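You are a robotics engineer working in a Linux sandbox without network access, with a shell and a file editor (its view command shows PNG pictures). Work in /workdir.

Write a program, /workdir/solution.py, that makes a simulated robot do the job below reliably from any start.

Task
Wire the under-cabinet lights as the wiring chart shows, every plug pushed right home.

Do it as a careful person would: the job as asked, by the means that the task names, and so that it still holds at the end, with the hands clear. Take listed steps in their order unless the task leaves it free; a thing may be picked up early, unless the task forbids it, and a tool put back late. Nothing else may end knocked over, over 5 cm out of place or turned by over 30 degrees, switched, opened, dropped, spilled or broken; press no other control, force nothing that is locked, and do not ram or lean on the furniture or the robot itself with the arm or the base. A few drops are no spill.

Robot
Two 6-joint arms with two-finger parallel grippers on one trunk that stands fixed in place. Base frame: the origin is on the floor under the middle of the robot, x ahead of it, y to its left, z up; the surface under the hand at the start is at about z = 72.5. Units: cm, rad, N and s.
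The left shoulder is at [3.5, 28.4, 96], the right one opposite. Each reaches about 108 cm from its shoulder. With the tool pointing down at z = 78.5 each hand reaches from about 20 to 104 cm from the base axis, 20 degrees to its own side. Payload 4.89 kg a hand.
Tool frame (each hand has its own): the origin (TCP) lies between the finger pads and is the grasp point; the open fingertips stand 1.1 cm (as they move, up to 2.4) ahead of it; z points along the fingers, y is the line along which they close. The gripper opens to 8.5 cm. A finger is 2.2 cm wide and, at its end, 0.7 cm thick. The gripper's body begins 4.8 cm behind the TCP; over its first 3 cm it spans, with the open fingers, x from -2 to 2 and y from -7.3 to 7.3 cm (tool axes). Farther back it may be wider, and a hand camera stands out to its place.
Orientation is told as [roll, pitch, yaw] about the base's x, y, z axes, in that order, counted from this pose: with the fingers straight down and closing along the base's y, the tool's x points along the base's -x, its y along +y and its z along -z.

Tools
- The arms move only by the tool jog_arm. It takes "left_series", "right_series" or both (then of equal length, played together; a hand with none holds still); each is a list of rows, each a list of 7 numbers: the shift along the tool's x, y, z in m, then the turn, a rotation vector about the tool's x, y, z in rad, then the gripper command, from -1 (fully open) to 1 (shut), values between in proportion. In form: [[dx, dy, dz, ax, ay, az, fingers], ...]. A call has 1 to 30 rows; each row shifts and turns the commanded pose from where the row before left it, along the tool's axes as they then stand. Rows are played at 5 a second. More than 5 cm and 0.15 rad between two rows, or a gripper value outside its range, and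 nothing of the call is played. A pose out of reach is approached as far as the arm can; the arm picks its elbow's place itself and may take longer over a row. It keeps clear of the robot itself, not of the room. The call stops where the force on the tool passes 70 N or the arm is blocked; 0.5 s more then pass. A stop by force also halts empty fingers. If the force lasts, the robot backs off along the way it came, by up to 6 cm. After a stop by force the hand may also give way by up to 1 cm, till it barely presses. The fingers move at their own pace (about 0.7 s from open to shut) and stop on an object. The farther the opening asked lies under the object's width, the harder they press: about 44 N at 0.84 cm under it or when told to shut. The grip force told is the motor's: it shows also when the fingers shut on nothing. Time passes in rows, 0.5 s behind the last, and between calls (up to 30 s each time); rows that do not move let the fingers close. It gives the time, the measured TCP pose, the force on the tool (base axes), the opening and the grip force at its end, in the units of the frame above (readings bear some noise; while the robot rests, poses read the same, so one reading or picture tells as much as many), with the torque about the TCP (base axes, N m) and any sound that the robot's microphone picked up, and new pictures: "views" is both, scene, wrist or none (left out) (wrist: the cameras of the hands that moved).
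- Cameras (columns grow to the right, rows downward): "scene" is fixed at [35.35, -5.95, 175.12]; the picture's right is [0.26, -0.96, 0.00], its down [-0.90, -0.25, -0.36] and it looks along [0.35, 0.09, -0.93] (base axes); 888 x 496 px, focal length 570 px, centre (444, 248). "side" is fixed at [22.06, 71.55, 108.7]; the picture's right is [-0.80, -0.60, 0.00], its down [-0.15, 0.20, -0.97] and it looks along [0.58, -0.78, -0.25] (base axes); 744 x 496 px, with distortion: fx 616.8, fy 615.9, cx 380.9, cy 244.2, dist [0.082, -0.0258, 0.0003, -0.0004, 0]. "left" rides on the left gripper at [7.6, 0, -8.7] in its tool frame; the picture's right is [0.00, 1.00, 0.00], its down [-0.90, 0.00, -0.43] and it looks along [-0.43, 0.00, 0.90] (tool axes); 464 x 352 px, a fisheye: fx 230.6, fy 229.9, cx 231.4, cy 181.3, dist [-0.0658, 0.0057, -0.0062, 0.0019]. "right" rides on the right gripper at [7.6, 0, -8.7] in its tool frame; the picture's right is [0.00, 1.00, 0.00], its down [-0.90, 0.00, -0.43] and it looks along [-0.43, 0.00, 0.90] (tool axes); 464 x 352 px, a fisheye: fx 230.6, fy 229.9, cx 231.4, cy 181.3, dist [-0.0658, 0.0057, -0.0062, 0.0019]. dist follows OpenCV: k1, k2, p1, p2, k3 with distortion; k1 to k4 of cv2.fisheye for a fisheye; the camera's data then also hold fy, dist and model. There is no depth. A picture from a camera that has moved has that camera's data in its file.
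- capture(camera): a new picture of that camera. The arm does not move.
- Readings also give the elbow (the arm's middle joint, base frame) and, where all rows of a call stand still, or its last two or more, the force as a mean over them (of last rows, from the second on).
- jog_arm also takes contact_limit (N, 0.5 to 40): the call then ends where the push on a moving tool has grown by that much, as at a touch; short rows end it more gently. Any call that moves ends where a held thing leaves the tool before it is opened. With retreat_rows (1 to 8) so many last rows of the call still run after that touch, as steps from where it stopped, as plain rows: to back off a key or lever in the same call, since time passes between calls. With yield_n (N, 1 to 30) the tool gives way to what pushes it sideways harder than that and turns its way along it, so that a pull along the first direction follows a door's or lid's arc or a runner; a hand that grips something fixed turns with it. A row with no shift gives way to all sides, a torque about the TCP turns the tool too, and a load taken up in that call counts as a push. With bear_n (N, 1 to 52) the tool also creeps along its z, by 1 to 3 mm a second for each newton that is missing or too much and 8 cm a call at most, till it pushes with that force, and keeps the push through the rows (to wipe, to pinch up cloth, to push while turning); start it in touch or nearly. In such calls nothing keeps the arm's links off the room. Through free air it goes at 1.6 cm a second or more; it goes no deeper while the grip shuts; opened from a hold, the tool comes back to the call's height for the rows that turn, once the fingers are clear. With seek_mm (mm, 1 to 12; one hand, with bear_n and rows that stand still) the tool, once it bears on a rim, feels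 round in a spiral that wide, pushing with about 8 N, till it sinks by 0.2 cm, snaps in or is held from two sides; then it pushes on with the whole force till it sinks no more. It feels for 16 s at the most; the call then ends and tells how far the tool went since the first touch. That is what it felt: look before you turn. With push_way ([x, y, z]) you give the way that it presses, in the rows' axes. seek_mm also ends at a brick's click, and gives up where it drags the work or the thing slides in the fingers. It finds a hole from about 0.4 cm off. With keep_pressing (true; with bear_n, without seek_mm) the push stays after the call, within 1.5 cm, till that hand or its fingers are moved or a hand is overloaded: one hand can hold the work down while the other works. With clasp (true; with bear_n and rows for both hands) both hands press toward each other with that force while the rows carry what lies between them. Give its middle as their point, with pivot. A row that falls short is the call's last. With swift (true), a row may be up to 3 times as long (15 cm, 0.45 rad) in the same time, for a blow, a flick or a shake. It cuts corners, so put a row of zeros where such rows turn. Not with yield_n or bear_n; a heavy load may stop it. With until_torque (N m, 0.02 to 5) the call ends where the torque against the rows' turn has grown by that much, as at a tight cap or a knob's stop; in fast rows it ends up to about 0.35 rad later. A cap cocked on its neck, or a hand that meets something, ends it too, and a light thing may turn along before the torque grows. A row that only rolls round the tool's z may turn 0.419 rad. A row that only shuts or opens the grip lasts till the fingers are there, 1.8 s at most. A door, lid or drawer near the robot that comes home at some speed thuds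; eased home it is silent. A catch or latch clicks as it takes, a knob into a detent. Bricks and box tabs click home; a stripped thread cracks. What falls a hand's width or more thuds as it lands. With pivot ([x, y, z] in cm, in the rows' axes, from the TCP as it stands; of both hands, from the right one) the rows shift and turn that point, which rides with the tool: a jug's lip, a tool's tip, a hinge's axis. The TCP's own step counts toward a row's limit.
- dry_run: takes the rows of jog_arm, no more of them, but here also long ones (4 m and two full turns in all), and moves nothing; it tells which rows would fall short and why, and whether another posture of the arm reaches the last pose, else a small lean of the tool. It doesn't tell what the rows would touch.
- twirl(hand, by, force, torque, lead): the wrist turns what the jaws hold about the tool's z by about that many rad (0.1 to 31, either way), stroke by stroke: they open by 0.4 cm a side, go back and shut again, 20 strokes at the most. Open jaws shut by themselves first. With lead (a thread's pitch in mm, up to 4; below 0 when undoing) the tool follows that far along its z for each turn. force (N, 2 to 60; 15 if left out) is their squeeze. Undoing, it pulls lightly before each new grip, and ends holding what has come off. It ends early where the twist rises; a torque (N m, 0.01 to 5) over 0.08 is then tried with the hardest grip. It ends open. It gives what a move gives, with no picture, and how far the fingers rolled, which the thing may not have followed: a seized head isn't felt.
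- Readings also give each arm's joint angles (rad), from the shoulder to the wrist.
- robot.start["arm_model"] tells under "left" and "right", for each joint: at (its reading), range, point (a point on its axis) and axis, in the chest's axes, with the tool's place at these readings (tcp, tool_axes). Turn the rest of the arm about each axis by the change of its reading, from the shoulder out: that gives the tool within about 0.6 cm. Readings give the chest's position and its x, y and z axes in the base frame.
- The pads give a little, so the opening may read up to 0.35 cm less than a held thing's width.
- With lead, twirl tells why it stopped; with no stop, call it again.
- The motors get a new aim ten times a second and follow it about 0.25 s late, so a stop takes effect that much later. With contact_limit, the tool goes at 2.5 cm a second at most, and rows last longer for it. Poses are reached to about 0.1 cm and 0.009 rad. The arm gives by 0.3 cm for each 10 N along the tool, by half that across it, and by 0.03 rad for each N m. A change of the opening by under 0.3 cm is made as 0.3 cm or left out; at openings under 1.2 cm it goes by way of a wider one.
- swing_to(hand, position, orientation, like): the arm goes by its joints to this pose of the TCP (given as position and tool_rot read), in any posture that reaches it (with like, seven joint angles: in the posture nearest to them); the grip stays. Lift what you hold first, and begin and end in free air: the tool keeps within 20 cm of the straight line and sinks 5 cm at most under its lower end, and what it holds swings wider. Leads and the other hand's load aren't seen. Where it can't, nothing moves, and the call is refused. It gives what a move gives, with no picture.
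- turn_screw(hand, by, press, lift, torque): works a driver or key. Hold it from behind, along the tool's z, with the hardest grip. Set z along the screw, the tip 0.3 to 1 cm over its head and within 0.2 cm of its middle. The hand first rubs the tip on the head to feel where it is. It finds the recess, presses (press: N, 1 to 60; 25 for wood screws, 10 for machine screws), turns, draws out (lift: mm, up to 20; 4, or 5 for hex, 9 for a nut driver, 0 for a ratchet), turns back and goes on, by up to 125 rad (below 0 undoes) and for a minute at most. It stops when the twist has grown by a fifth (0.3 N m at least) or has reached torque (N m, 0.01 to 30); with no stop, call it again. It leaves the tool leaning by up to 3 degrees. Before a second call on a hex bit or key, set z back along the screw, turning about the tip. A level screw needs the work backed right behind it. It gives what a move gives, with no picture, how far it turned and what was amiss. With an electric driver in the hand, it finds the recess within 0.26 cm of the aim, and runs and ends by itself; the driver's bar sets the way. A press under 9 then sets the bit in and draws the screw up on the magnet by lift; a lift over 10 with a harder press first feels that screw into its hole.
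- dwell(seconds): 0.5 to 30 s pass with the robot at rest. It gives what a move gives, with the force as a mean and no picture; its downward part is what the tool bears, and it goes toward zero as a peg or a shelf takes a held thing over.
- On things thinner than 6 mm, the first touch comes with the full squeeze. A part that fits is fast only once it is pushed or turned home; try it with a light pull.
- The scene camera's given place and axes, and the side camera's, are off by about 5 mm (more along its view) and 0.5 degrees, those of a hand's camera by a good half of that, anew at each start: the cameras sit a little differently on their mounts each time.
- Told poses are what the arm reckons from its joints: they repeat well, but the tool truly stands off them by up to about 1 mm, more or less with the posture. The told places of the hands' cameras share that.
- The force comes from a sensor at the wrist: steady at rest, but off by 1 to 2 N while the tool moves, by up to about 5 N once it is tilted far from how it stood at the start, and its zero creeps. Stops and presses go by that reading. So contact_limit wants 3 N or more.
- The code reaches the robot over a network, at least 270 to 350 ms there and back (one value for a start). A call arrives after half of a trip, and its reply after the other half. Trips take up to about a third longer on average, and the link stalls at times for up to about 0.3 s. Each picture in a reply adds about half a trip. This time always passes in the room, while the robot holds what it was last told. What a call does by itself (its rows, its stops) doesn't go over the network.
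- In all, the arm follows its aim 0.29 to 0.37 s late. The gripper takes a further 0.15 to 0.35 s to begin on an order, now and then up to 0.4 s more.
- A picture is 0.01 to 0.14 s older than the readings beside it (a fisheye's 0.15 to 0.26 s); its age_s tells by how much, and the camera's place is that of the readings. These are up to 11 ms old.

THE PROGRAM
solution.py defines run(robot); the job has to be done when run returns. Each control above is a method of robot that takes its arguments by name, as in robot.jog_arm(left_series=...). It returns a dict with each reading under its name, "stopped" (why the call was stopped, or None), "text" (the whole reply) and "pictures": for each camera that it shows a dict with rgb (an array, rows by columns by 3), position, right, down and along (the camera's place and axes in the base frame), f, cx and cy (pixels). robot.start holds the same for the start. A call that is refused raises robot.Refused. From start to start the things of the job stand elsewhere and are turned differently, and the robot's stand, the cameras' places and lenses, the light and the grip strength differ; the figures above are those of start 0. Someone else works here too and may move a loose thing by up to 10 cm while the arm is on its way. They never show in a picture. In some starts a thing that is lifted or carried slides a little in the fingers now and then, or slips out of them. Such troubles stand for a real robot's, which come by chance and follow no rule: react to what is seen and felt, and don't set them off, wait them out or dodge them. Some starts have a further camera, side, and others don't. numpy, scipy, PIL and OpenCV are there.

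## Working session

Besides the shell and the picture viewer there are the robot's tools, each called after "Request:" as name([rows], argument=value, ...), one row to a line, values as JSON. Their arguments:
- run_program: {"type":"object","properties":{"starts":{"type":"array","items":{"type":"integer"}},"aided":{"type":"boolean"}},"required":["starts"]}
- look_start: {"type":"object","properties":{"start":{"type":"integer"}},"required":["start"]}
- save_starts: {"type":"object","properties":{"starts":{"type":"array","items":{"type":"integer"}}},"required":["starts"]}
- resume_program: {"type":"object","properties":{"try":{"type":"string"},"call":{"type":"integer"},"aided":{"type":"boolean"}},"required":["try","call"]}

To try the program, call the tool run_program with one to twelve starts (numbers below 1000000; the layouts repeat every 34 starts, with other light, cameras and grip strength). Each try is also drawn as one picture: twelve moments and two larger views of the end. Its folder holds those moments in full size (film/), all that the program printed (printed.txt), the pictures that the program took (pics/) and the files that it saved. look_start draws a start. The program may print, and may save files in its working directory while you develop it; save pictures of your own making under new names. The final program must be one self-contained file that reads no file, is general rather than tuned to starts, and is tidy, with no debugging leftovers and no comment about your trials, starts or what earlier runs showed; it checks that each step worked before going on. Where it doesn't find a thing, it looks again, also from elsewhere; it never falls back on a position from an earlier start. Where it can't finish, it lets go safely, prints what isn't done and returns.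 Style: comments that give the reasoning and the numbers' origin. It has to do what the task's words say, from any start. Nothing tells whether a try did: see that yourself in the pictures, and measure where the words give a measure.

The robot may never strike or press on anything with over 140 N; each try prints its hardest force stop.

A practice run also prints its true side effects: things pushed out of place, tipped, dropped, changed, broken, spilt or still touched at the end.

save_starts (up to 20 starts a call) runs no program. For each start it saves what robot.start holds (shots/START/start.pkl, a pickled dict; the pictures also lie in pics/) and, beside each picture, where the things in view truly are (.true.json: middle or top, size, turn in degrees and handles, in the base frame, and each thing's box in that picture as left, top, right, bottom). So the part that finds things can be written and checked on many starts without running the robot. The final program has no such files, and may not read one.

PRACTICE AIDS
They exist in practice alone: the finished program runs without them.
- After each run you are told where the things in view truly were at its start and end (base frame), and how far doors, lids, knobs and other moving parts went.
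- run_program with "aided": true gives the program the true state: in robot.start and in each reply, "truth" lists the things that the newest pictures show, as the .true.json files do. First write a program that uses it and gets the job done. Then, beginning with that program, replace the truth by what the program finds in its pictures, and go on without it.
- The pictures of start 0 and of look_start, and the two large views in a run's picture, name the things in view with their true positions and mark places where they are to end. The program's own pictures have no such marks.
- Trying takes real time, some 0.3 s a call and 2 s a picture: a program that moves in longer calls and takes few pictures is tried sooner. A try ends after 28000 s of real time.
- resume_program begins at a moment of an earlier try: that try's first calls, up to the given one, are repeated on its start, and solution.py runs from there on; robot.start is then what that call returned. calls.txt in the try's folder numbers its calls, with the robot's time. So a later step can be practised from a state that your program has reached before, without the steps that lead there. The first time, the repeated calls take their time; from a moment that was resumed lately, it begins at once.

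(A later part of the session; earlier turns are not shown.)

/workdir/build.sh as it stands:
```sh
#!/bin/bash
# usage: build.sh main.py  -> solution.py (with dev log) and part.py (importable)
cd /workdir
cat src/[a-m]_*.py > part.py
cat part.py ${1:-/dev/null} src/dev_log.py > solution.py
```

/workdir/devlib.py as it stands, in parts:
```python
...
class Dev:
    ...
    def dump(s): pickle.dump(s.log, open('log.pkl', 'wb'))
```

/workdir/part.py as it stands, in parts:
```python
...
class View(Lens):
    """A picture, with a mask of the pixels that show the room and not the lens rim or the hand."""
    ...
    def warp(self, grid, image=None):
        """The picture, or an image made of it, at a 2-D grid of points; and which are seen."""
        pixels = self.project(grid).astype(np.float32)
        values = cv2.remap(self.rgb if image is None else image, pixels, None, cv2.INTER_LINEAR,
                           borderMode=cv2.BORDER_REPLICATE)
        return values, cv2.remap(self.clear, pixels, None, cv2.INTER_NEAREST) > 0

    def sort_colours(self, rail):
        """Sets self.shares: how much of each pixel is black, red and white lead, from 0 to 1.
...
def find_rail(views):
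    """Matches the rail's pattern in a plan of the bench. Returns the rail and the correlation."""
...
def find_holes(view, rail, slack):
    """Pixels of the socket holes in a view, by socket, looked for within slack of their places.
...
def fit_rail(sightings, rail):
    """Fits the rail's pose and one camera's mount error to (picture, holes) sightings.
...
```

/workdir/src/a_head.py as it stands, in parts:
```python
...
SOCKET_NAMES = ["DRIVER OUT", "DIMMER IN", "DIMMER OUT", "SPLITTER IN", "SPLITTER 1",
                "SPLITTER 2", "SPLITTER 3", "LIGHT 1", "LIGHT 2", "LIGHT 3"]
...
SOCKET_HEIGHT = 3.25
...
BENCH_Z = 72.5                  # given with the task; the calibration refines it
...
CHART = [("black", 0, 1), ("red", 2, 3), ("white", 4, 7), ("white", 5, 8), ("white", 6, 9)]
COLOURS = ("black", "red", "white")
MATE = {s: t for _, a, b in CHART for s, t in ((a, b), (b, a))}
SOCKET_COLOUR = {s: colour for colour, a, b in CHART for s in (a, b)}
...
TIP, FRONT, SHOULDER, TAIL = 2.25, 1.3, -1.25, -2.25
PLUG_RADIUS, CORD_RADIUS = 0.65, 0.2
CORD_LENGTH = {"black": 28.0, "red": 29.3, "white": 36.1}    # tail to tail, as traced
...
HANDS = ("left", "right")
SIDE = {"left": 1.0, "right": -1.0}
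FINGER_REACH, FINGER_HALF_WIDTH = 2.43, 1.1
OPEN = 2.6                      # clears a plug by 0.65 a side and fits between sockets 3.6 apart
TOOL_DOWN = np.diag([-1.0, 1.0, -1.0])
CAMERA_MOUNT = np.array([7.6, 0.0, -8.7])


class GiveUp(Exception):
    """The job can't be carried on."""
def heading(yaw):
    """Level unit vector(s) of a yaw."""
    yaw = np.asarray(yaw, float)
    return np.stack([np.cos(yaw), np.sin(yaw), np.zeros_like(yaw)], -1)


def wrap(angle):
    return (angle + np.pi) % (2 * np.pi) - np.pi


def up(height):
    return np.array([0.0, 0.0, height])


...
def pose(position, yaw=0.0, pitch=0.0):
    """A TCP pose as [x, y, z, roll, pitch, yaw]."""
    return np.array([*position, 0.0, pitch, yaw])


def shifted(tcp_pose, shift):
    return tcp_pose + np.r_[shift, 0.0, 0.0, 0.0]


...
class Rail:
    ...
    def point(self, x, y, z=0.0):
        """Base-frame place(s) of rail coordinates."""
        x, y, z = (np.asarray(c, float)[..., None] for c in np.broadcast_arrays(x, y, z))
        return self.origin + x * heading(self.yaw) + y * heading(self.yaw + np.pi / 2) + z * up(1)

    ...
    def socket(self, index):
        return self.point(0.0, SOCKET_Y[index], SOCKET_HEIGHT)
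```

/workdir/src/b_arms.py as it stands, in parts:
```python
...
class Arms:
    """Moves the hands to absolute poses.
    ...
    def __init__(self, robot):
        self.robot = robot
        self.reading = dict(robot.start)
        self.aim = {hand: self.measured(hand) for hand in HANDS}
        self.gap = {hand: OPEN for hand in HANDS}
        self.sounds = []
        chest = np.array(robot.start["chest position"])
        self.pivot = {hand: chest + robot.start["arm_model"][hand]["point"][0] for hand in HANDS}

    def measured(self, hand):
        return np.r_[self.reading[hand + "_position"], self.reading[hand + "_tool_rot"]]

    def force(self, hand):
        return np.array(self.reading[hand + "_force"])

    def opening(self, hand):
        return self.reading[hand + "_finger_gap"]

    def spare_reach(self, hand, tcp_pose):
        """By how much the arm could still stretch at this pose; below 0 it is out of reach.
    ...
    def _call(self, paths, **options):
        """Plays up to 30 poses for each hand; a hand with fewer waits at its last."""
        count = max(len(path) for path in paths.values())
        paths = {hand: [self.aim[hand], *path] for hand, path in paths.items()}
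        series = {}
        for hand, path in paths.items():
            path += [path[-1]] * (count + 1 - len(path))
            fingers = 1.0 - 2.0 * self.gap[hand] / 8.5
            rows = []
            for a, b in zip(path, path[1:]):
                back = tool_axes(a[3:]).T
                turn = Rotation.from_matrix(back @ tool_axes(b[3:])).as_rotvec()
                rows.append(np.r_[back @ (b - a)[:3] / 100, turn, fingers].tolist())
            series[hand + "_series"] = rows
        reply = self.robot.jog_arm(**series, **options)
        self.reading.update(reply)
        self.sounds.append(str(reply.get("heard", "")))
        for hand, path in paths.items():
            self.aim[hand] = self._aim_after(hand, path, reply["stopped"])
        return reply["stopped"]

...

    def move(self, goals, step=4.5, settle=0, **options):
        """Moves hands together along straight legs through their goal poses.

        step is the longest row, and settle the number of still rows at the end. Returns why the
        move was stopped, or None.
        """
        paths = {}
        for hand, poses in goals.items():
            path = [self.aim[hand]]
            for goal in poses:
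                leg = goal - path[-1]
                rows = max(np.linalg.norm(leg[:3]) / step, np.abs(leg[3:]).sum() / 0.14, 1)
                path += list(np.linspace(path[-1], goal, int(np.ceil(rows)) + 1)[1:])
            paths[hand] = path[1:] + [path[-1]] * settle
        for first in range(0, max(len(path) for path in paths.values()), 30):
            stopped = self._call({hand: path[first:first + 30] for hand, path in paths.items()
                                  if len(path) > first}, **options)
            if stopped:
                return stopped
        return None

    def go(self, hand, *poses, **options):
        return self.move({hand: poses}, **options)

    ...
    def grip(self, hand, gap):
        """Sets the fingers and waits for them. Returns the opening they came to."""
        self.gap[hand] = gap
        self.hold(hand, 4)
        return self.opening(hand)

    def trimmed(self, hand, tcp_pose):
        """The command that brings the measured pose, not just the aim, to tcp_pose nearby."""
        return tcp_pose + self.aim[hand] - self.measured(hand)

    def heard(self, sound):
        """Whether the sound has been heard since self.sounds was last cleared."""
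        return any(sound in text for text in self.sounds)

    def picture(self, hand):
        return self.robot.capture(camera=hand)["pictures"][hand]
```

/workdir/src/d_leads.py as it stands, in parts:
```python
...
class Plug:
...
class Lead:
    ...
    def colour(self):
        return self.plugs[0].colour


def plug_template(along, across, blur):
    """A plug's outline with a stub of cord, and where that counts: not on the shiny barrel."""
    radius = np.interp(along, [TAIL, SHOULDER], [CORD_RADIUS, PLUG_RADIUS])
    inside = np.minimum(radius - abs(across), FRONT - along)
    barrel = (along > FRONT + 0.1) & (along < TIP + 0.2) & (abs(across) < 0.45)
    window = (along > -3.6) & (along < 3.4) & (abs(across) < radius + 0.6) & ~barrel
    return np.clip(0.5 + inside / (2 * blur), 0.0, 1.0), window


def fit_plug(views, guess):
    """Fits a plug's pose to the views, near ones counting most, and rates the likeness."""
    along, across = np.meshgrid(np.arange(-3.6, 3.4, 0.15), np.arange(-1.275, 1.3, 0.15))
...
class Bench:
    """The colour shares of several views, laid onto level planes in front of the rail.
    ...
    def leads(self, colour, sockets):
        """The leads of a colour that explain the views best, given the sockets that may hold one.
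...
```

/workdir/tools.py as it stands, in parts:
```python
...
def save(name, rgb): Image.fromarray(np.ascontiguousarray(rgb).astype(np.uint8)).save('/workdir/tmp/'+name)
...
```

```bash
cd /workdir && python - <<'E'
s=open('src/b_arms.py').read()
a=s.index('    def move('); b=s.index('    def go(')
s=s[:a]+'''    def move(self, goals, step=4.5, settle=0, **options):
        """Moves hands in step with each other along straight legs through their goal poses.

        step is the longest row, and settle the number of still rows at the end. Returns why the
        move was stopped, or None.
        """
        path = [np.array([self.aim[hand] for hand in goals])]
        for poses in zip(*goals.values()):
            leg = np.array(poses) - path[-1]
            rows = max(np.linalg.norm(leg[:, :3], axis=1).max() / step,
                       np.abs(leg[:, 3:]).sum(1).max() / 0.14, 1)
            path += list(np.linspace(path[-1], poses, int(np.ceil(rows)) + 1)[1:])
        path = np.array(path[1:] + [path[-1]] * settle)
        for part in np.array_split(path, np.ceil(len(path) / 30)):
            stopped = self._call(dict(zip(goals, part.swapaxes(0, 1))), **options)
            if stopped:
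                return stopped
        return None

'''+s[b:]
s=s.replace('''        """Plays up to 30 poses for each hand; a hand with fewer waits at its last."""
        count = max(len(path) for path in paths.values())
        paths = {hand: [self.aim[hand], *path] for hand, path in paths.items()}
        series = {}
        for hand, path in paths.items():
            path += [path[-1]] * (count + 1 - len(path))
''','''        """Plays up to 30 poses for each hand."""
        paths = {hand: [self.aim[hand], *path] for hand, path in paths.items()}
        series = {}
        for hand, path in paths.items():
''')
s=s.replace('''        self.aim = {hand: self.measured(hand) for hand in HANDS}
''','''        self.aim = {hand: np.zeros(6) for hand in HANDS}
        self.aim = {hand: self.measured(hand) for hand in HANDS}
''')
s=s.replace('''        return np.r_[self.reading[hand + "_position"], self.reading[hand + "_tool_rot"]]
''','''        angles = self.aim[hand][3:]
        return np.r_[self.reading[hand + "_position"],
                     angles + wrap(self.reading[hand + "_tool_rot"] - angles)]
''')
open('src/b_arms.py','w').write(s)
s=open('src/d_leads.py').read()
s=s.replace('''        return self.plugs[0].colour

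''','''        return self.plugs[0].colour

    def other(self, plug):
        return self.plugs[plug is self.plugs[0]]

    def left_and_right(self):
        """The plugs in the order in which they can be plugged in without a loop in the cord."""
        first, second = self.plugs
        steps = np.diff(self.cord, axis=0)
        yaws = np.r_[first.yaw + np.pi, np.arctan2(steps[:, 1], steps[:, 0]), second.yaw]
        turn = wrap(first.yaw) + wrap(np.diff(yaws)).sum() - wrap(second.yaw)
        return (first, second) if turn > 0 else (second, first)

''',1)
open('src/d_leads.py','w').write(s)
E
cat > src/e_plan.py <<'E'


# ------------------------------------------------------------------------------------------------
# Where the fingers have room
# ------------------------------------------------------------------------------------------------

@dataclass
class Grasp:
    """How to get the fingers round a plug: come down beside it, then slide along the bench."""
    entry: float                # along the plug, where they come down
    aside: float                # across it
    cost: float                 # 0 in the clear, about 10 if a finger would land on something
    covered: bool               # a cord lies over the nose, so back out before lifting


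def outline(thing):
    """A cord or a plug as a chain of balls: rows of x, y, z, radius."""
    if isinstance(thing, Plug):
        along = np.arange(TAIL, TIP, 0.25)
        radii = np.interp(along, [TAIL, SHOULDER, FRONT - 0.3, FRONT + 0.3],
                          [CORD_RADIUS, PLUG_RADIUS, PLUG_RADIUS, 0.3])
        return np.c_[thing.point(along), radii]
    points = np.concatenate([np.linspace(a, b, 3, endpoint=False) for a, b in zip(thing, thing[1:])])
    return np.c_[points, np.full(len(points), CORD_RADIUS)]


def plan_grasp(target, cords, plugs, rail, entries=(0, -1, 1, -2, 2, -3, 3, -4, 4)):
    """The best grasp on target among the given cords and other plugs."""
    def local(balls):
        offset = balls[:, :3] - target.point(GRIP_AT)
        return offset @ heading(target.yaw), offset @ heading(target.yaw + np.pi / 2), balls[:, 3]

    def clearance(balls, first, last, aside, inner=OPEN / 2):
        """From the two strips that the fingertips cover between two places along the plug."""
        along, across, radius = balls
        along = abs(along - (first + last) / 2) - abs(first - last) / 2 - FINGER_HALF_WIDTH
        across = np.maximum(inner - abs(across - aside),
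                            abs(across - aside) - OPEN / 2 - FINGER_THICKNESS)
        return np.min(np.hypot(np.maximum(along, 0), np.maximum(across, 0)) - radius, initial=9.0)

    def closeness(gap):
        return np.clip(1.0 - gap / 0.4, 0.0, 1.0)           # cords are traced to about 0.3

    things = [(local(outline(cord)), 1.0) for cord in cords]
    things += [(local(outline(plug)), 5.0 if plug.socket is None else 20.0) for plug in plugs]
    foreign = [tuple(part[(abs(balls[1]) > 0.5) | (balls[0] > TAIL - GRIP_AT + 0.4)] for part in balls)
               for balls, _ in things]
    best = None
    for entry, aside in itertools.product(entries, (0.0, -0.35, 0.35)):
        cost = 0.15 * abs(entry) + 0.1 * (entry > 0) + abs(aside)
        for (balls, weight), strange in zip(things, foreign):
            cost += 10.0 * closeness(clearance(balls, entry, entry, aside))
            swept = clearance(balls, entry, 0.0, aside)
            cost += weight * closeness(swept)
            # What lies between the fingers gets pinched, unless they have swept it off.
            pinched = closeness(clearance(strange, 0.0, 0.0, 0.0, inner=0.0) + 0.2)
            cost += pinched * (1.0 if swept < 0 and entry else 8.0)
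        corners = target.point(GRIP_AT + max(entry, 0) + np.array([1, 1, -1, -1]) * FINGER_HALF_WIDTH,
                               aside + np.array([1, -1, 1, -1]) * (OPEN / 2 + FINGER_THICKNESS))
        cost += 20.0 * closeness(-rail.local(corners)[:, 0].max())
        if best is None or cost < best.cost:
            covered = any(clearance(strange, min(entry, 0), 2.0, 0.0, inner=0.0) < 0.0
                          for strange in foreign)
            best = Grasp(entry, aside, cost, covered and entry <= 0)
    return best
E
cat > src/f_job.py <<'E'


# ------------------------------------------------------------------------------------------------
# The job
# ------------------------------------------------------------------------------------------------

class Setback(Exception):
    """A step has failed; a new look at the bench will show how to go on."""


@dataclass
class Move:
    lead: Lead
    plug: Plug
    socket: int
    grasp: Grasp
    cost: float


class Job:
    # TCP heights over the bench. At HOVER the fingertips clear the housings (5.3 high) and the
    # plugged-in cords; from TRAVEL up the whole hand clears the dimmer's knob.
    HOVER, TRAVEL = 8.6, 13.0

    # Calibration stations: left hand's y, right hand's y, x, yaw, pitch, by the rail. Leaning
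    # and turned, so that the holes show above the fingers and the mount's errors come apart.
    STATIONS = [(5, -34, 0.0, 0.0, -0.3), (9, -28, -1.5, 0.5, -0.6), (4, -34, -1.5, -0.5, -0.6),
                (22, -12, -1.5, 0.0, -0.6)]

    # Lookouts: left hand's x, y and right hand's x, y. They zigzag, so that the height of a
    # cord shows whichever way it runs. The first two pairs mostly do.
    LOOKOUTS = [(-18, 18, -18, -24), (-8, 2, -8, -36), (-17, -4, -15, -42), (-7, 24, -7, -16)]

    def __init__(self, robot):
        self.arms = Arms(robot)
        self.rail, self.rails, self.mounts = None, {}, {}
        self.leads = []
        self.filled, self.snapped = set(), set()    # sockets: left with a plug in, heard to snap
        self.trouble = []                           # places where a grasp has failed
        self.drift = {hand: 0.0 for hand in HANDS}  # how far left of the aim holes were felt

    # ---- looking ----

    def travel(self, goals, **options):
        stopped = self.arms.move(goals, **options)
        if stopped:
            raise Setback(f"a move through free air was stopped: {stopped}")

    def view(self, hand):
        return View(self.arms.picture(hand), self.mounts[hand]).sort_colours(self.rail)

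    def locate_rail(self):
        views = []
        for x, y in ((78, 22), (72, 34), (80, 16)):
            self.travel({hand: [pose([x, y * SIDE[hand], BENCH_Z + 25.5], 0.0, -0.3)]
                         for hand in HANDS}, settle=1)
            views += [View(self.arms.picture(hand), np.zeros(6)) for hand in HANDS]
            self.rail, likeness = find_rail(views)
            if likeness > 0.55:
                return
        raise GiveUp("the rail was not found")

    def calibrate(self):
        """Fits the rail for each hand by itself, which takes in that arm's own small errors."""
        sightings = {hand: [] for hand in HANDS}
        for back in (0.0, 1.5, -1.0):
            for *ys, x, yaw, pitch in self.STATIONS:
                self.travel({hand: [pose(self.rail.point(x - back, y + back, 10.0),
                                         self.rail.yaw + yaw, pitch)]
                             for hand, y in zip(HANDS, ys)}, settle=2)
                for hand in HANDS:
                    view = View(self.arms.picture(hand), np.zeros(6))
                    sightings[hand].append((view.picture, find_holes(view, self.rail, 1.5)))
            if min(sum(len(holes) for _, holes in seen) for seen in sightings.values()) < 8:
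                continue
            fits = {hand: fit_rail(sightings[hand], self.rail) for hand in HANDS}
            left, right = (fits[hand][0] for hand in HANDS)
            LOG('calib', [(f[0].origin.round(2), round(f[0].yaw, 4), f[1].round(3), len(f[2]), f[2].max().round(2)) for f in fits.values()])
            if (np.linalg.norm(left.origin - right.origin) < 0.6
                    and all(np.median(misses) < 0.5 for _, _, misses in fits.values())):
                self.rail = Rail((left.origin + right.origin) / 2, (left.yaw + right.yaw) / 2)
                for hand in HANDS:
                    self.rails[hand], self.mounts[hand], _ = fits[hand]
                return
        raise GiveUp("the sockets could not be measured")

    def survey(self):
        """Finds the leads. Returns by how much the pairing of the white plugs beats the next."""
        views = []
        for taken, lookout in enumerate(self.LOOKOUTS, 1):
            places = self.rail.point(lookout[::2], lookout[1::2], 23.0)
            self.travel({hand: [pose(place, self.rail.yaw, 0.1)]
                         for hand, place in zip(HANDS, places)}, settle=1)
            views += [self.view(hand) for hand in HANDS]
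            if taken % 2:
                continue
            bench = Bench(views, self.rail)
            readings = {colour: bench.leads(colour, self.filled) for colour in COLOURS}
            self.leads = [lead for leads, _ in readings.values() for lead in leads]
            margin = readings["white"][1]
            SHOW(self, views, margin)
            if (len(self.leads) == len(CHART) and margin > 6.0
                    and max(lead.cost for lead in self.leads) < 22.0):
                break
        return margin

    # ---- planning ----

    def seated(self):
        return {plug.socket: (lead, plug) for lead in self.leads for plug in lead.plugs
                if plug.socket is not None}

    def grasp_on(self, target, without=None, **options):
        """Plans a grasp on a plug, a piece of cord or an empty place, among the leads."""
        plugs = [plug for lead in self.leads for plug in lead.plugs
                 if plug is not target and plug is not without]
        cords = [lead.cord for lead in self.leads if without not in lead.plugs]
        return plan_grasp(target, cords, plugs, self.rail, **options)

    def grip_pose(self, hand, plug, height=FINGER_REACH):
        """The upright hand at a plug, with the yaw counted the way that its wrist can turn."""
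        place = np.r_[plug.point(GRIP_AT)[:2], BENCH_Z + height]
        poses = [pose(place, wrap(plug.yaw) + turns * 2 * np.pi) for turns in (0, -1, 1)]
        return max(poses, key=lambda candidate: self.arms.spare_reach(hand, candidate))

    def home_plug(self, hand, index):
        rail = self.rails[hand]
        centre = rail.socket(index) - FRONT * heading(rail.yaw)
        return Plug(SOCKET_COLOUR[index], centre + self.drift[hand] * heading(rail.yaw + np.pi / 2),
                    rail.yaw, socket=index)

    def hand_for(self, *things):
        """The hand that best reaches all these plugs and sockets, or None."""
        def spare(hand):
            plugs = [thing if isinstance(thing, Plug) else self.home_plug(hand, thing)
                     for thing in things]
            return min(self.arms.spare_reach(hand, self.grip_pose(hand, plug, self.HOVER))
                       for plug in plugs)

        hand = max(HANDS, key=spare)
        return hand if spare(hand) > 0.5 else None

    def troubles_at(self, plug):
        return sum(np.linalg.norm((place - plug.centre)[:2]) < 1.5 for place in self.trouble)

    def next_move(self, margin):
        """The easiest plug to put in next, or None."""
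        taken = self.seated()
        options = [(lead, lead.other(plug), MATE[index], 0.0) for index, (lead, plug) in taken.items()
                   if lead.other(plug).socket is None and MATE[index] not in taken]
        for colour in COLOURS:
            # The leftmost lead goes to the leftmost pair of sockets: the least dragging.
            fresh = sorted((lead for lead in self.leads if lead.colour == colour
                            and all(plug.socket is None for plug in lead.plugs)),
                           key=lambda lead: -sum(plug.centre[1] for plug in lead.plugs))
            free = [(a, b) for name, a, b in CHART if name == colour and not {a, b} & set(taken)]
            for lead, sockets in zip(fresh, free):
                options += [(lead, plug, index, 2.5)
                            for plug, index in zip(lead.left_and_right(), sockets)]
        moves = []
        for lead, plug, index, cost in options:
            grasp = self.grasp_on(plug)
            cost += grasp.cost + 5.0 * self.troubles_at(plug) + 0.1 * lead.cost
            cost += 0.05 * np.linalg.norm(plug.centre - self.rail.socket(index))
            cost += 0.0 if self.hand_for(plug, index) else 3.0 if self.hand_for(plug) else 12.0
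            cost += 2.0 * max(6.0 - margin, 0.0) * (plug.colour == "white")
            moves.append(Move(lead, plug, index, grasp, cost))
        return min(moves, key=lambda move: move.cost, default=None)

    def miswired(self):
        """A plugged-in plug that has to come out again, or None."""
        taken = self.seated()
        for index, (lead, plug) in sorted(taken.items(), reverse=True):
            mate = lead.other(plug).socket
            if mate not in (None, MATE[index]) or taken.get(MATE[index], (lead,))[0] is not lead:
                return lead, plug
        return None

    def free_spot(self, hand, lead, plug, index, near):
        """A clear place to lay a plug down, from where it can go to its socket with one hand."""
        anchor = lead.other(plug)
        spots = []
        for x, y in itertools.product(np.arange(-19.0, -6.0, 2.0), np.arange(-46.0, 30.0, 2.0)):
            spot = Plug(plug.colour, self.rail.point(x, y, PLUG_RADIUS), self.rail.yaw)
            span = np.linalg.norm(spot.point(TAIL) - anchor.point(TAIL))
            if (self.arms.spare_reach(hand, self.grip_pose(hand, spot, self.HOVER)) > 0.5
                    and (anchor.socket is None or span < 0.8 * CORD_LENGTH[plug.colour])):
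                cost = 0.15 * np.linalg.norm(spot.centre - near)
                spots.append((cost + (0.0 if self.hand_for(spot, index) else 20.0), spot))
        spots = sorted(spots, key=lambda entry: entry[0])[:40]
        return min(spots, key=lambda entry: entry[0] + self.grasp_on(
            entry[1], without=plug, entries=(0,)).cost)[1]

    # ---- handling ----

    def at_height(self, hand, height):
        raised = self.arms.aim[hand].copy()
        raised[2] = BENCH_Z + height
        return raised

    def hover(self, hand, plug):
        """Brings a hand over a plug and the other one out of its way."""
        other = HANDS[hand == "left"]
        parked = pose([55.0, 48.0 * SIDE[other], BENCH_Z + 28.0])
        self.travel({hand: [self.grip_pose(hand, plug, self.TRAVEL)], other: [parked]})
        self.travel({hand: [self.grip_pose(hand, plug, self.HOVER)]}, settle=1)

    def look_closely(self, hand, plug):
        """The plug as seen from just above it; someone may have moved it since the survey."""
        lying = plug.centre[2] < BENCH_Z + PLUG_RADIUS + 0.6
        centre = np.r_[plug.centre[:2], BENCH_Z + PLUG_RADIUS if lying else plug.centre[2]]
        seen = fit_plug([self.view(hand)], Plug(plug.colour, centre, plug.yaw))
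        LOG('close', seen.centre.round(2), round(seen.yaw, 2), 'moved', (seen.centre - plug.centre).round(2), 'match %.2f' % seen.match, TRUTH(seen))
        if (seen.match < min(0.65, plug.match - 0.1) or abs(wrap(seen.yaw - plug.yaw)) > 0.3
                or np.linalg.norm((seen.centre - plug.centre)[:2]) > 0.9):
            self.trouble.append(plug.centre)
            raise Setback("the plug is not where it was")
        return seen

    def lower_to_bench(self, hand, goal):
        """Comes down till the fingertips touch. Returns the TCP's height there."""
        arms = self.arms
        if not arms.go(hand, shifted(goal, up(0.45)), step=0.5, contact_limit=4):
            arms.go(hand, shifted(arms.trimmed(hand, goal), up(-0.35)), step=0.1, contact_limit=3)
        return arms.measured(hand)[2]

    def take(self, hand, target, grasp, widths):
        """From hovering, grips a plug or cord on the bench. Returns the TCP's height."""
        arms = self.arms
        goal = self.grip_pose(hand, target)
        entry = shifted(goal, grasp.entry * heading(target.yaw)
                        + grasp.aside * heading(target.yaw + np.pi / 2))
        self.travel({hand: [shifted(entry, up(self.HOVER - FINGER_REACH - 0.5))]})
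        height = self.lower_to_bench(hand, entry)
        LOG('touch %.2f' % height)
        self.trouble.append(target.centre)
        if height > goal[2] + 0.25:
            raise Setback("a finger came down on something")
        goal[2] = entry[2] = height + 0.07                  # just clear of the bench
        goal = arms.trimmed(hand, goal)
        if grasp.entry or grasp.aside:
            arms.go(hand, arms.trimmed(hand, entry), goal, step=0.4, contact_limit=8)
        else:
            arms.go(hand, goal)
        width = arms.grip(hand, 0.0)
        LOG('grip %.2f' % width, arms.measured(hand).round(2), arms.force(hand), arms.reading[hand + '_grasp_force'], TRUTH(target))
        if not widths[0] < width < widths[1]:
            raise Setback("the fingers did not close on it alone")
        self.trouble.pop()
        return arms.measured(hand)[2]

    def carry(self, hand, *poses, step=0.5, limit=8):
        """Moves a held plug, stopping if its cord snags."""
        stopped = self.arms.go(hand, *poses, step=step, contact_limit=limit)
        if self.arms.opening(hand) < PLUG_WIDTHS[0] - 0.3:
            raise Setback("the plug slipped out")
        if stopped:
            raise Setback(f"the cord is caught: {stopped}")

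    def pick_up(self, hand, plug, grasp):
        """Returns the TCP's height at which the held plug would lie on the bench."""
        self.hover(hand, plug)
        plug = self.look_closely(hand, plug)
        height = self.take(hand, plug, grasp, PLUG_WIDTHS)
        if grasp.covered:
            self.carry(hand, shifted(self.arms.aim[hand], up(0.15) - 2.2 * heading(plug.yaw)))
        self.carry(hand, self.at_height(hand, self.HOVER))
        return height

    def lay_down(self, hand, spot):
        self.carry(hand, self.at_height(hand, self.HOVER), self.grip_pose(hand, spot, self.HOVER))
        self.lower_to_bench(hand, self.grip_pose(hand, spot))
        self.let_go(hand)

    def let_go(self, hand):
        """Takes the load off the arm, opens and rises straight up."""
        arms = self.arms
        arms.go(hand, arms.measured(hand))
        arms.grip(hand, OPEN)
        arms.go(hand, self.at_height(hand, max(self.TRAVEL, arms.aim[hand][2] - BENCH_Z)), step=2.5)

    def insert(self, hand, index, lying_height):
        """Pushes the held plug into a socket. Returns False if it found no way in."""
        arms = self.arms
        home = self.grip_pose(hand, self.home_plug(hand, index))
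        home[2] = lying_height + SOCKET_HEIGHT - PLUG_RADIUS - 0.02
        ahead, left = heading(home[5]), heading(home[5] + np.pi / 2)
        before = shifted(home, -(TIP - FRONT + 0.45) * ahead)
        above = shifted(before, up(BENCH_Z + self.HOVER - home[2]) - 0.6 * ahead)
        self.carry(hand, above, shifted(before, -0.6 * ahead), before)
        arms.sounds.clear()
        for sideways, upward in self.SEARCH:
            offset = sideways * left + up(upward)
            arms.go(hand, shifted(before, offset), step=0.4, settle=1)
            arms.go(hand, arms.trimmed(hand, shifted(before, offset)), settle=1)
            PEEK(self, hand, index, sideways, upward)
            start = arms.aim[hand]
            stopped = arms.go(hand, shifted(start, (TIP - FRONT + 0.45 + 0.35) * ahead), step=0.12,
                              contact_limit=20)
            short = (home - arms.measured(hand))[:3] @ ahead
            LOG('poke', (sideways, upward), 'short %.2f' % short, 'off', (arms.measured(hand) - home)[1:].round(2), arms.force(hand), bool(stopped), arms.heard('snap'))
            if arms.heard("snap") or short < 0.62:
                self.drift[hand] += 0.5 * sideways
                self.filled.add(index)
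                if arms.heard("snap"):
                    self.snapped.add(index)
                self.let_go(hand)
                return True
            arms.go(hand, start, step=0.4)
            if arms.opening(hand) < PLUG_WIDTHS[0] - 0.3:
                raise Setback("the plug slipped out")
        arms.go(hand, shifted(before, -0.6 * ahead))
        return False

    # The holes' mouths take a plug about 0.12 off. Offsets to try, sideways and upward.
    SEARCH = [(0.0, 0.0), (0.17, 0.0), (-0.17, 0.0), (0.0, 0.17), (0.0, -0.17), (0.17, 0.22),
              (-0.17, 0.22), (0.0, 0.36), (0.32, 0.0), (-0.32, 0.0)]

    def press_home(self, index):
        """Pushes on a plug's shoulder from behind, which takes more force than friction does."""
        arms, hand = self.arms, self.hand_for(index)
        home = self.home_plug(hand, index)
        behind = Plug(home.colour, home.point(-2.75), home.yaw)
        self.hover(hand, behind)
        low = self.grip_pose(hand, behind, SOCKET_HEIGHT + FINGER_REACH - 0.9)
        arms.go(hand, low, step=0.5, contact_limit=5)
        width = arms.grip(hand, 0.0)
        arms.sounds.clear()
        arms.go(hand, shifted(low, 1.6 * heading(home.yaw)), step=0.12, contact_limit=40)
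        LOG('press', width, (arms.measured(hand) - low).round(2), arms.force(hand), arms.heard('snap'))
        if arms.heard("snap"):
            self.snapped.add(index)
        self.let_go(hand)

    def unplug(self, lead, plug):
        arms, hand = self.arms, self.hand_for(plug.socket)
        home = self.home_plug(hand, plug.socket)
        self.hover(hand, home)
        low = self.grip_pose(hand, home, SOCKET_HEIGHT + FINGER_REACH - 0.9)
        arms.go(hand, low, step=0.5, contact_limit=5)
        arms.grip(hand, 0.0)
        self.snapped.discard(plug.socket)
        self.carry(hand, shifted(low, -2.2 * heading(home.yaw)), step=0.15, limit=40)
        self.lay_down(hand, self.free_spot(hand, lead, plug, plug.socket, plug.centre))

    def draw_out(self, lead, plug):
        """Frees a plug that can't be gripped where it lies, by drawing on its cord."""
        cord = lead.cord if plug is lead.plugs[0] else lead.cord[::-1]
        holds = []
        for at in range(3, len(cord) * 2 // 3):
            toward = cord[at - 2] - cord[at + 2]
            for yaw in np.arctan2(toward[1], toward[0]) + np.array([0.0, np.pi]):
                hold = Plug(plug.colour, cord[at] - GRIP_AT * heading(yaw), wrap(yaw))
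                if self.hand_for(hold) and self.rail.local(cord[at])[0] > -23.0:
                    grasp = self.grasp_on(hold, without=plug, entries=(0,))
                    cost = grasp.cost + 0.12 * at + 0.3 * abs(hold.yaw) + 5 * self.troubles_at(hold)
                    holds.append((cost, hold, grasp, -toward / np.linalg.norm(toward)))
        if not holds:
            raise GiveUp(f"a {plug.colour} plug lies out of reach")
        _, hold, grasp, away = min(holds, key=lambda entry: entry[0])
        hand = self.hand_for(hold)
        self.hover(hand, hold)
        self.take(hand, hold, grasp, (0.1, 0.6))
        goal = shifted(self.arms.aim[hand], 4.5 * away * [1, 1, 0] + up(0.3))
        self.arms.go(hand, goal, step=0.5, contact_limit=8)
        self.let_go(hand)

    def carry_out(self, move):
        plug = move.plug
        hand = self.hand_for(plug, move.socket) or self.hand_for(plug)
        LOG('MOVE', plug.colour, plug.centre.round(1), round(plug.yaw, 2), '->', move.socket, hand, move.grasp, 'cost %.1f' % move.cost)
        if hand is None or move.grasp.cost + 5.0 * self.troubles_at(plug) > 9.5:
            return self.draw_out(move.lead, plug)
        height = self.pick_up(hand, plug, move.grasp)
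        if self.hand_for(plug, move.socket) and self.insert(hand, move.socket, height):
            if move.socket not in self.snapped:
                self.press_home(move.socket)
            return
        near = self.rail.socket(move.socket) - 10.0 * heading(self.rail.yaw)
        self.lay_down(hand, self.free_spot(hand, move.lead, plug, move.socket, near))

    def recover(self):
        """After a setback: sets down what a hand still holds, and gets both clear."""
        for hand in HANDS:
            if self.arms.gap[hand] < OPEN and self.arms.opening(hand) > 0.2:
                low = self.at_height(hand, FINGER_REACH)
                if self.arms.aim[hand][2] > low[2] + 0.5:
                    self.lower_to_bench(hand, low)
            self.let_go(hand)

    def not_done(self):
        taken = self.seated()
        return [f"{colour} lead from {SOCKET_NAMES[a]} to {SOCKET_NAMES[b]}" for colour, a, b in CHART
                if not ({a, b} <= self.snapped and a in taken and b in taken
                        and taken[a][0] is taken[b][0])]

    def work(self):
        self.locate_rail()
        self.calibrate()
        for _ in range(36):
            try:
                margin = self.survey()
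                if not self.not_done():
                    return
                move, wrong = self.next_move(margin), self.miswired()
                loose = set(self.seated()) - self.snapped
                if loose:
                    self.press_home(min(loose))
                elif move:
                    self.carry_out(move)
                elif wrong:
                    self.unplug(*wrong)
                else:
                    raise GiveUp("not all leads were found")
            except Setback as setback:
                print("Setback:", setback)
                self.recover()
        raise GiveUp("too many tries")


def run(robot):
    job = Job(robot)
    try:
        job.work()
        print("All five leads are plugged in as the chart shows.")
    except (GiveUp, Setback, robot.Refused) as reason:
        job.recover()
        print(f"Stopped: {reason}. Not done: {'; '.join(job.not_done())}.")
E
python - <<'E'
s=open('/workdir/src/a_head.py').read()
s=s.replace("FINGER_REACH, FINGER_HALF_WIDTH = 2.43, 1.1\n","FINGER_REACH, FINGER_HALF_WIDTH, FINGER_THICKNESS = 2.43, 1.1, 0.7\nGRIP_AT = -0.3                  # along the plug: the fingers stay 0.5 off the socket's front\nPLUG_WIDTHS = (1.1, 1.4)        # a well-gripped plug reads 1.24\n")
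s=s.replace("CAMERA_MOUNT = np.array([7.6, 0.0, -8.7])\n","")
open('/workdir/src/a_head.py','w').write(s)
E
cat > src/dev_log.py <<'E'


# ---- development only ----
import pickle as _pickle, time as _time, traceback as _tb
from PIL import Image as _Image
_run = run
_state = {'truth': [], 'n': 0, 't': 0.0, 'lines': [], 'robot': None, 'peek': True}


def LOG(*a):
    line = '%5.0f c%d ' % (_state['t'], len(_state['robot'].log) - 1) + ' '.join(str(x) for x in a).replace('np.float64', '')
    _state['lines'].append(line)
    open('trace.txt', 'a').write(line + '\n')


def _plugs(t):
    t = t['things'] if isinstance(t, dict) else t
    return [x for x in t if 'plug' in x['name']]


def TRUTH(p):
    ts = _plugs(_state['truth'])
    if not ts:
        return ''
    t = min(ts, key=lambda t: np.linalg.norm(np.array(t['centre']) - p.centre))
    d = p.centre - t['centre']
    return 'err(%.2f %.2f %.2f a%.0f tilt %s)' % (d @ heading(p.yaw), d @ heading(p.yaw + np.pi / 2), d[2], (np.degrees(p.yaw) - t['yaw']) % 180 - 90, t.get('tilt'))


def PEEK(job, hand, index, a, b):
    if a == 0 and b == 0 and _state['peek'] and _state['truth']:
        job.arms.picture(hand)
        LOG('peek', [(t['centre'], t['yaw'], t['tilt']) for t in _plugs(_state['truth']) if np.linalg.norm(np.array(t['centre']) - job.arms.measured(hand)[:3]) < 2.8], job.arms.measured(hand).round(3))


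def SHOW(job, views, margin):
    rail, k, box = job.rail, 8, (-40, 4, -54, 36)
    X, Y = np.meshgrid(np.arange(box[1], box[0], -1 / k), np.arange(box[3], box[2], -1 / k), indexing='ij')
    g = rail.point(X, Y, 1.2); tot = 0; W = 1e-30
    for v in views:
        c, s = v.warp(g); w = s / np.linalg.norm(g - v.position, axis=2) ** 16; tot = tot + c * w[..., None]; W = W + w
    im = np.ascontiguousarray(np.clip(tot / W[..., None], 0, 255).astype(np.uint8))
    def px(p):
        q = rail.local(p); return tuple(int(round(c)) for c in ((box[3] - q[1]) * k, (box[1] - q[0]) * k))
    for i, l in enumerate(job.leads):
        col = [(0, 0, 255), (0, 160, 0), (255, 0, 255), (0, 200, 255), (255, 100, 0)][i % 5]
        for p in l.cord: cv2.circle(im, px(p), 1, col, -1)
        for p in l.plugs: cv2.arrowedLine(im, px(p.point(-1.25)), px(p.point(2.25)), col, 1, tipLength=0.25)
    cv2.putText(im, '%d m%.0f' % (_state['n'], margin), (4, 345), 0, 0.8, (255, 255, 0), 2)
    _Image.fromarray(im).save('plan%02d.png' % _state['n'])
    LOG('survey', _state['n'], len(views), 'margin %.1f' % margin, ' '.join('%s%.0f[%s]' % (l.colour[0], l.cost, ' '.join(('%.2f' % p.match)[1:] + ('' if p.socket is None else '@%d%+.1f' % (p.socket, rail.local(p.centre)[0] + FRONT)) for p in l.plugs)) for l in job.leads))
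    _state['robot'].log.append(('state', {}, dict(n=_state['n'], views=len(views), filled=set(job.filled), rail=(rail.origin, rail.yaw), mounts=dict(job.mounts))))
    _state['robot'].extra += 1
    _state['n'] += 1


class _Logged:
    def __init__(self, robot):
        self._r, self.start, self.Refused, self.log, self.extra = robot, robot.start, robot.Refused, [], 0
        self.log.append(('start', {}, {k: v for k, v in robot.start.items() if k != 'pictures'}))
    def __getattr__(self, name):
        f = getattr(self._r, name)
        def call(**kw):
            rep = f(**kw); self.log.append((name, kw, rep))
            _state['t'] = rep.get('t', _state['t']); _state['truth'] = rep.get('truth') or _state['truth']
            if rep.get('stopped') and "row's line" not in rep['stopped']: LOG('STOP', rep['stopped'][:200])
            if rep.get('heard') and 'snap' not in str(rep['heard']): LOG('HEARD', rep['heard'])
            return rep
        return call


def run(robot):
    r = _state['robot'] = _Logged(robot); t = _time.time(); c = _time.process_time()
    try:
        _run(r)
    except Exception:
        print(_tb.format_exc())
    _pickle.dump(r.log, open('log.pkl', 'wb'))
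    print('real %.0f s, cpu %.0f s, surveys %d' % (_time.time() - t, _time.process_time() - c, _state['n']))
E
sed -i 's/print("Setback:", setback)/print("Setback:", setback)\n                LOG("SETBACK", setback)/' src/f_job.py
./build.sh && python -c "import solution"
```

```text
(no output)
```

Request:
run_program(starts=[2], aided=true)

```text
start 2: the program ran to its end; ended at 1875 s after 879 calls; force stops 0; side effects: none; picture: runs/010_start2/film.png
truly, at the start (base frame, cm): black lead middle [68.5, 22.1, 72.8]; black plug middle [77.8, 23.1, 73.1], turned -103.0 degrees; black plug middle [76.4, 17.3, 73.1], turned -103.0 degrees; red lead middle [66.6, 12.3, 72.7]; red plug middle [76.2, 12.3, 73.1], turned -108.0 degrees; red plug middle [74.3, 6.6, 73.1], turned -108.0 degrees; white lead middle [61.0, -4.4, 72.7]; white plug middle [72.1, -0.2, 73.1], turned -94.0 degrees; white plug middle [71.4, -10.2, 73.1], turned -94.0 degrees; white lead middle [61.7, -23.5, 72.7]; white plug middle [70.8, -16.0, 73.1], turned -76.0 degrees; white plug middle [73.3, -25.6, 73.1], turned -76.0 degrees; white lead middle [61.8, -24.9, 72.8]; white plug middle [73.4, -19.7, 73.1], turned -89.0 degrees; white plug middle [71.8, -30.1, 73.1], turned -87.0 degrees
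truly, at the end (base frame, cm): black lead middle [80.0, 10.3, 75.5]; black plug middle [81.6, 19.0, 75.7], turned -87.0 degrees; black plug middle [81.7, 11.5, 75.6], turned -90.0 degrees; red lead middle [72.7, 4.4, 76.1]; red plug middle [81.7, 7.5, 75.7], turned -90.0 degrees; red plug middle [81.7, 0.3, 75.7], turned -90.0 degrees; white lead middle [71.5, -12.8, 73.9]; white plug middle [81.7, -3.9, 75.6], turned -90.0 degrees; white plug middle [81.6, -21.5, 75.7], turned -90.0 degrees; white lead middle [72.5, -19.4, 73.8]; white plug middle [81.7, -7.5, 75.7], turned -89.0 degrees; white plug middle [81.7, -31.0, 75.6], turned -90.0 degrees; white lead middle [74.1, -25.8, 74.4]; white plug middle [81.7, -11.2, 75.7], turned -88.0 degrees; white plug middle [81.7, -40.5, 75.7], turned -91.0 degrees; wiring chart middle [108.1, -3.4, 85.8], turned -85.0 degrees
Setback: a finger came down on something
Setback: a finger came down on something
Stopped: not all leads were found. Not done: black lead from DRIVER OUT to DIMMER IN.
real 2311 s, cpu 384 s, surveys 68
```

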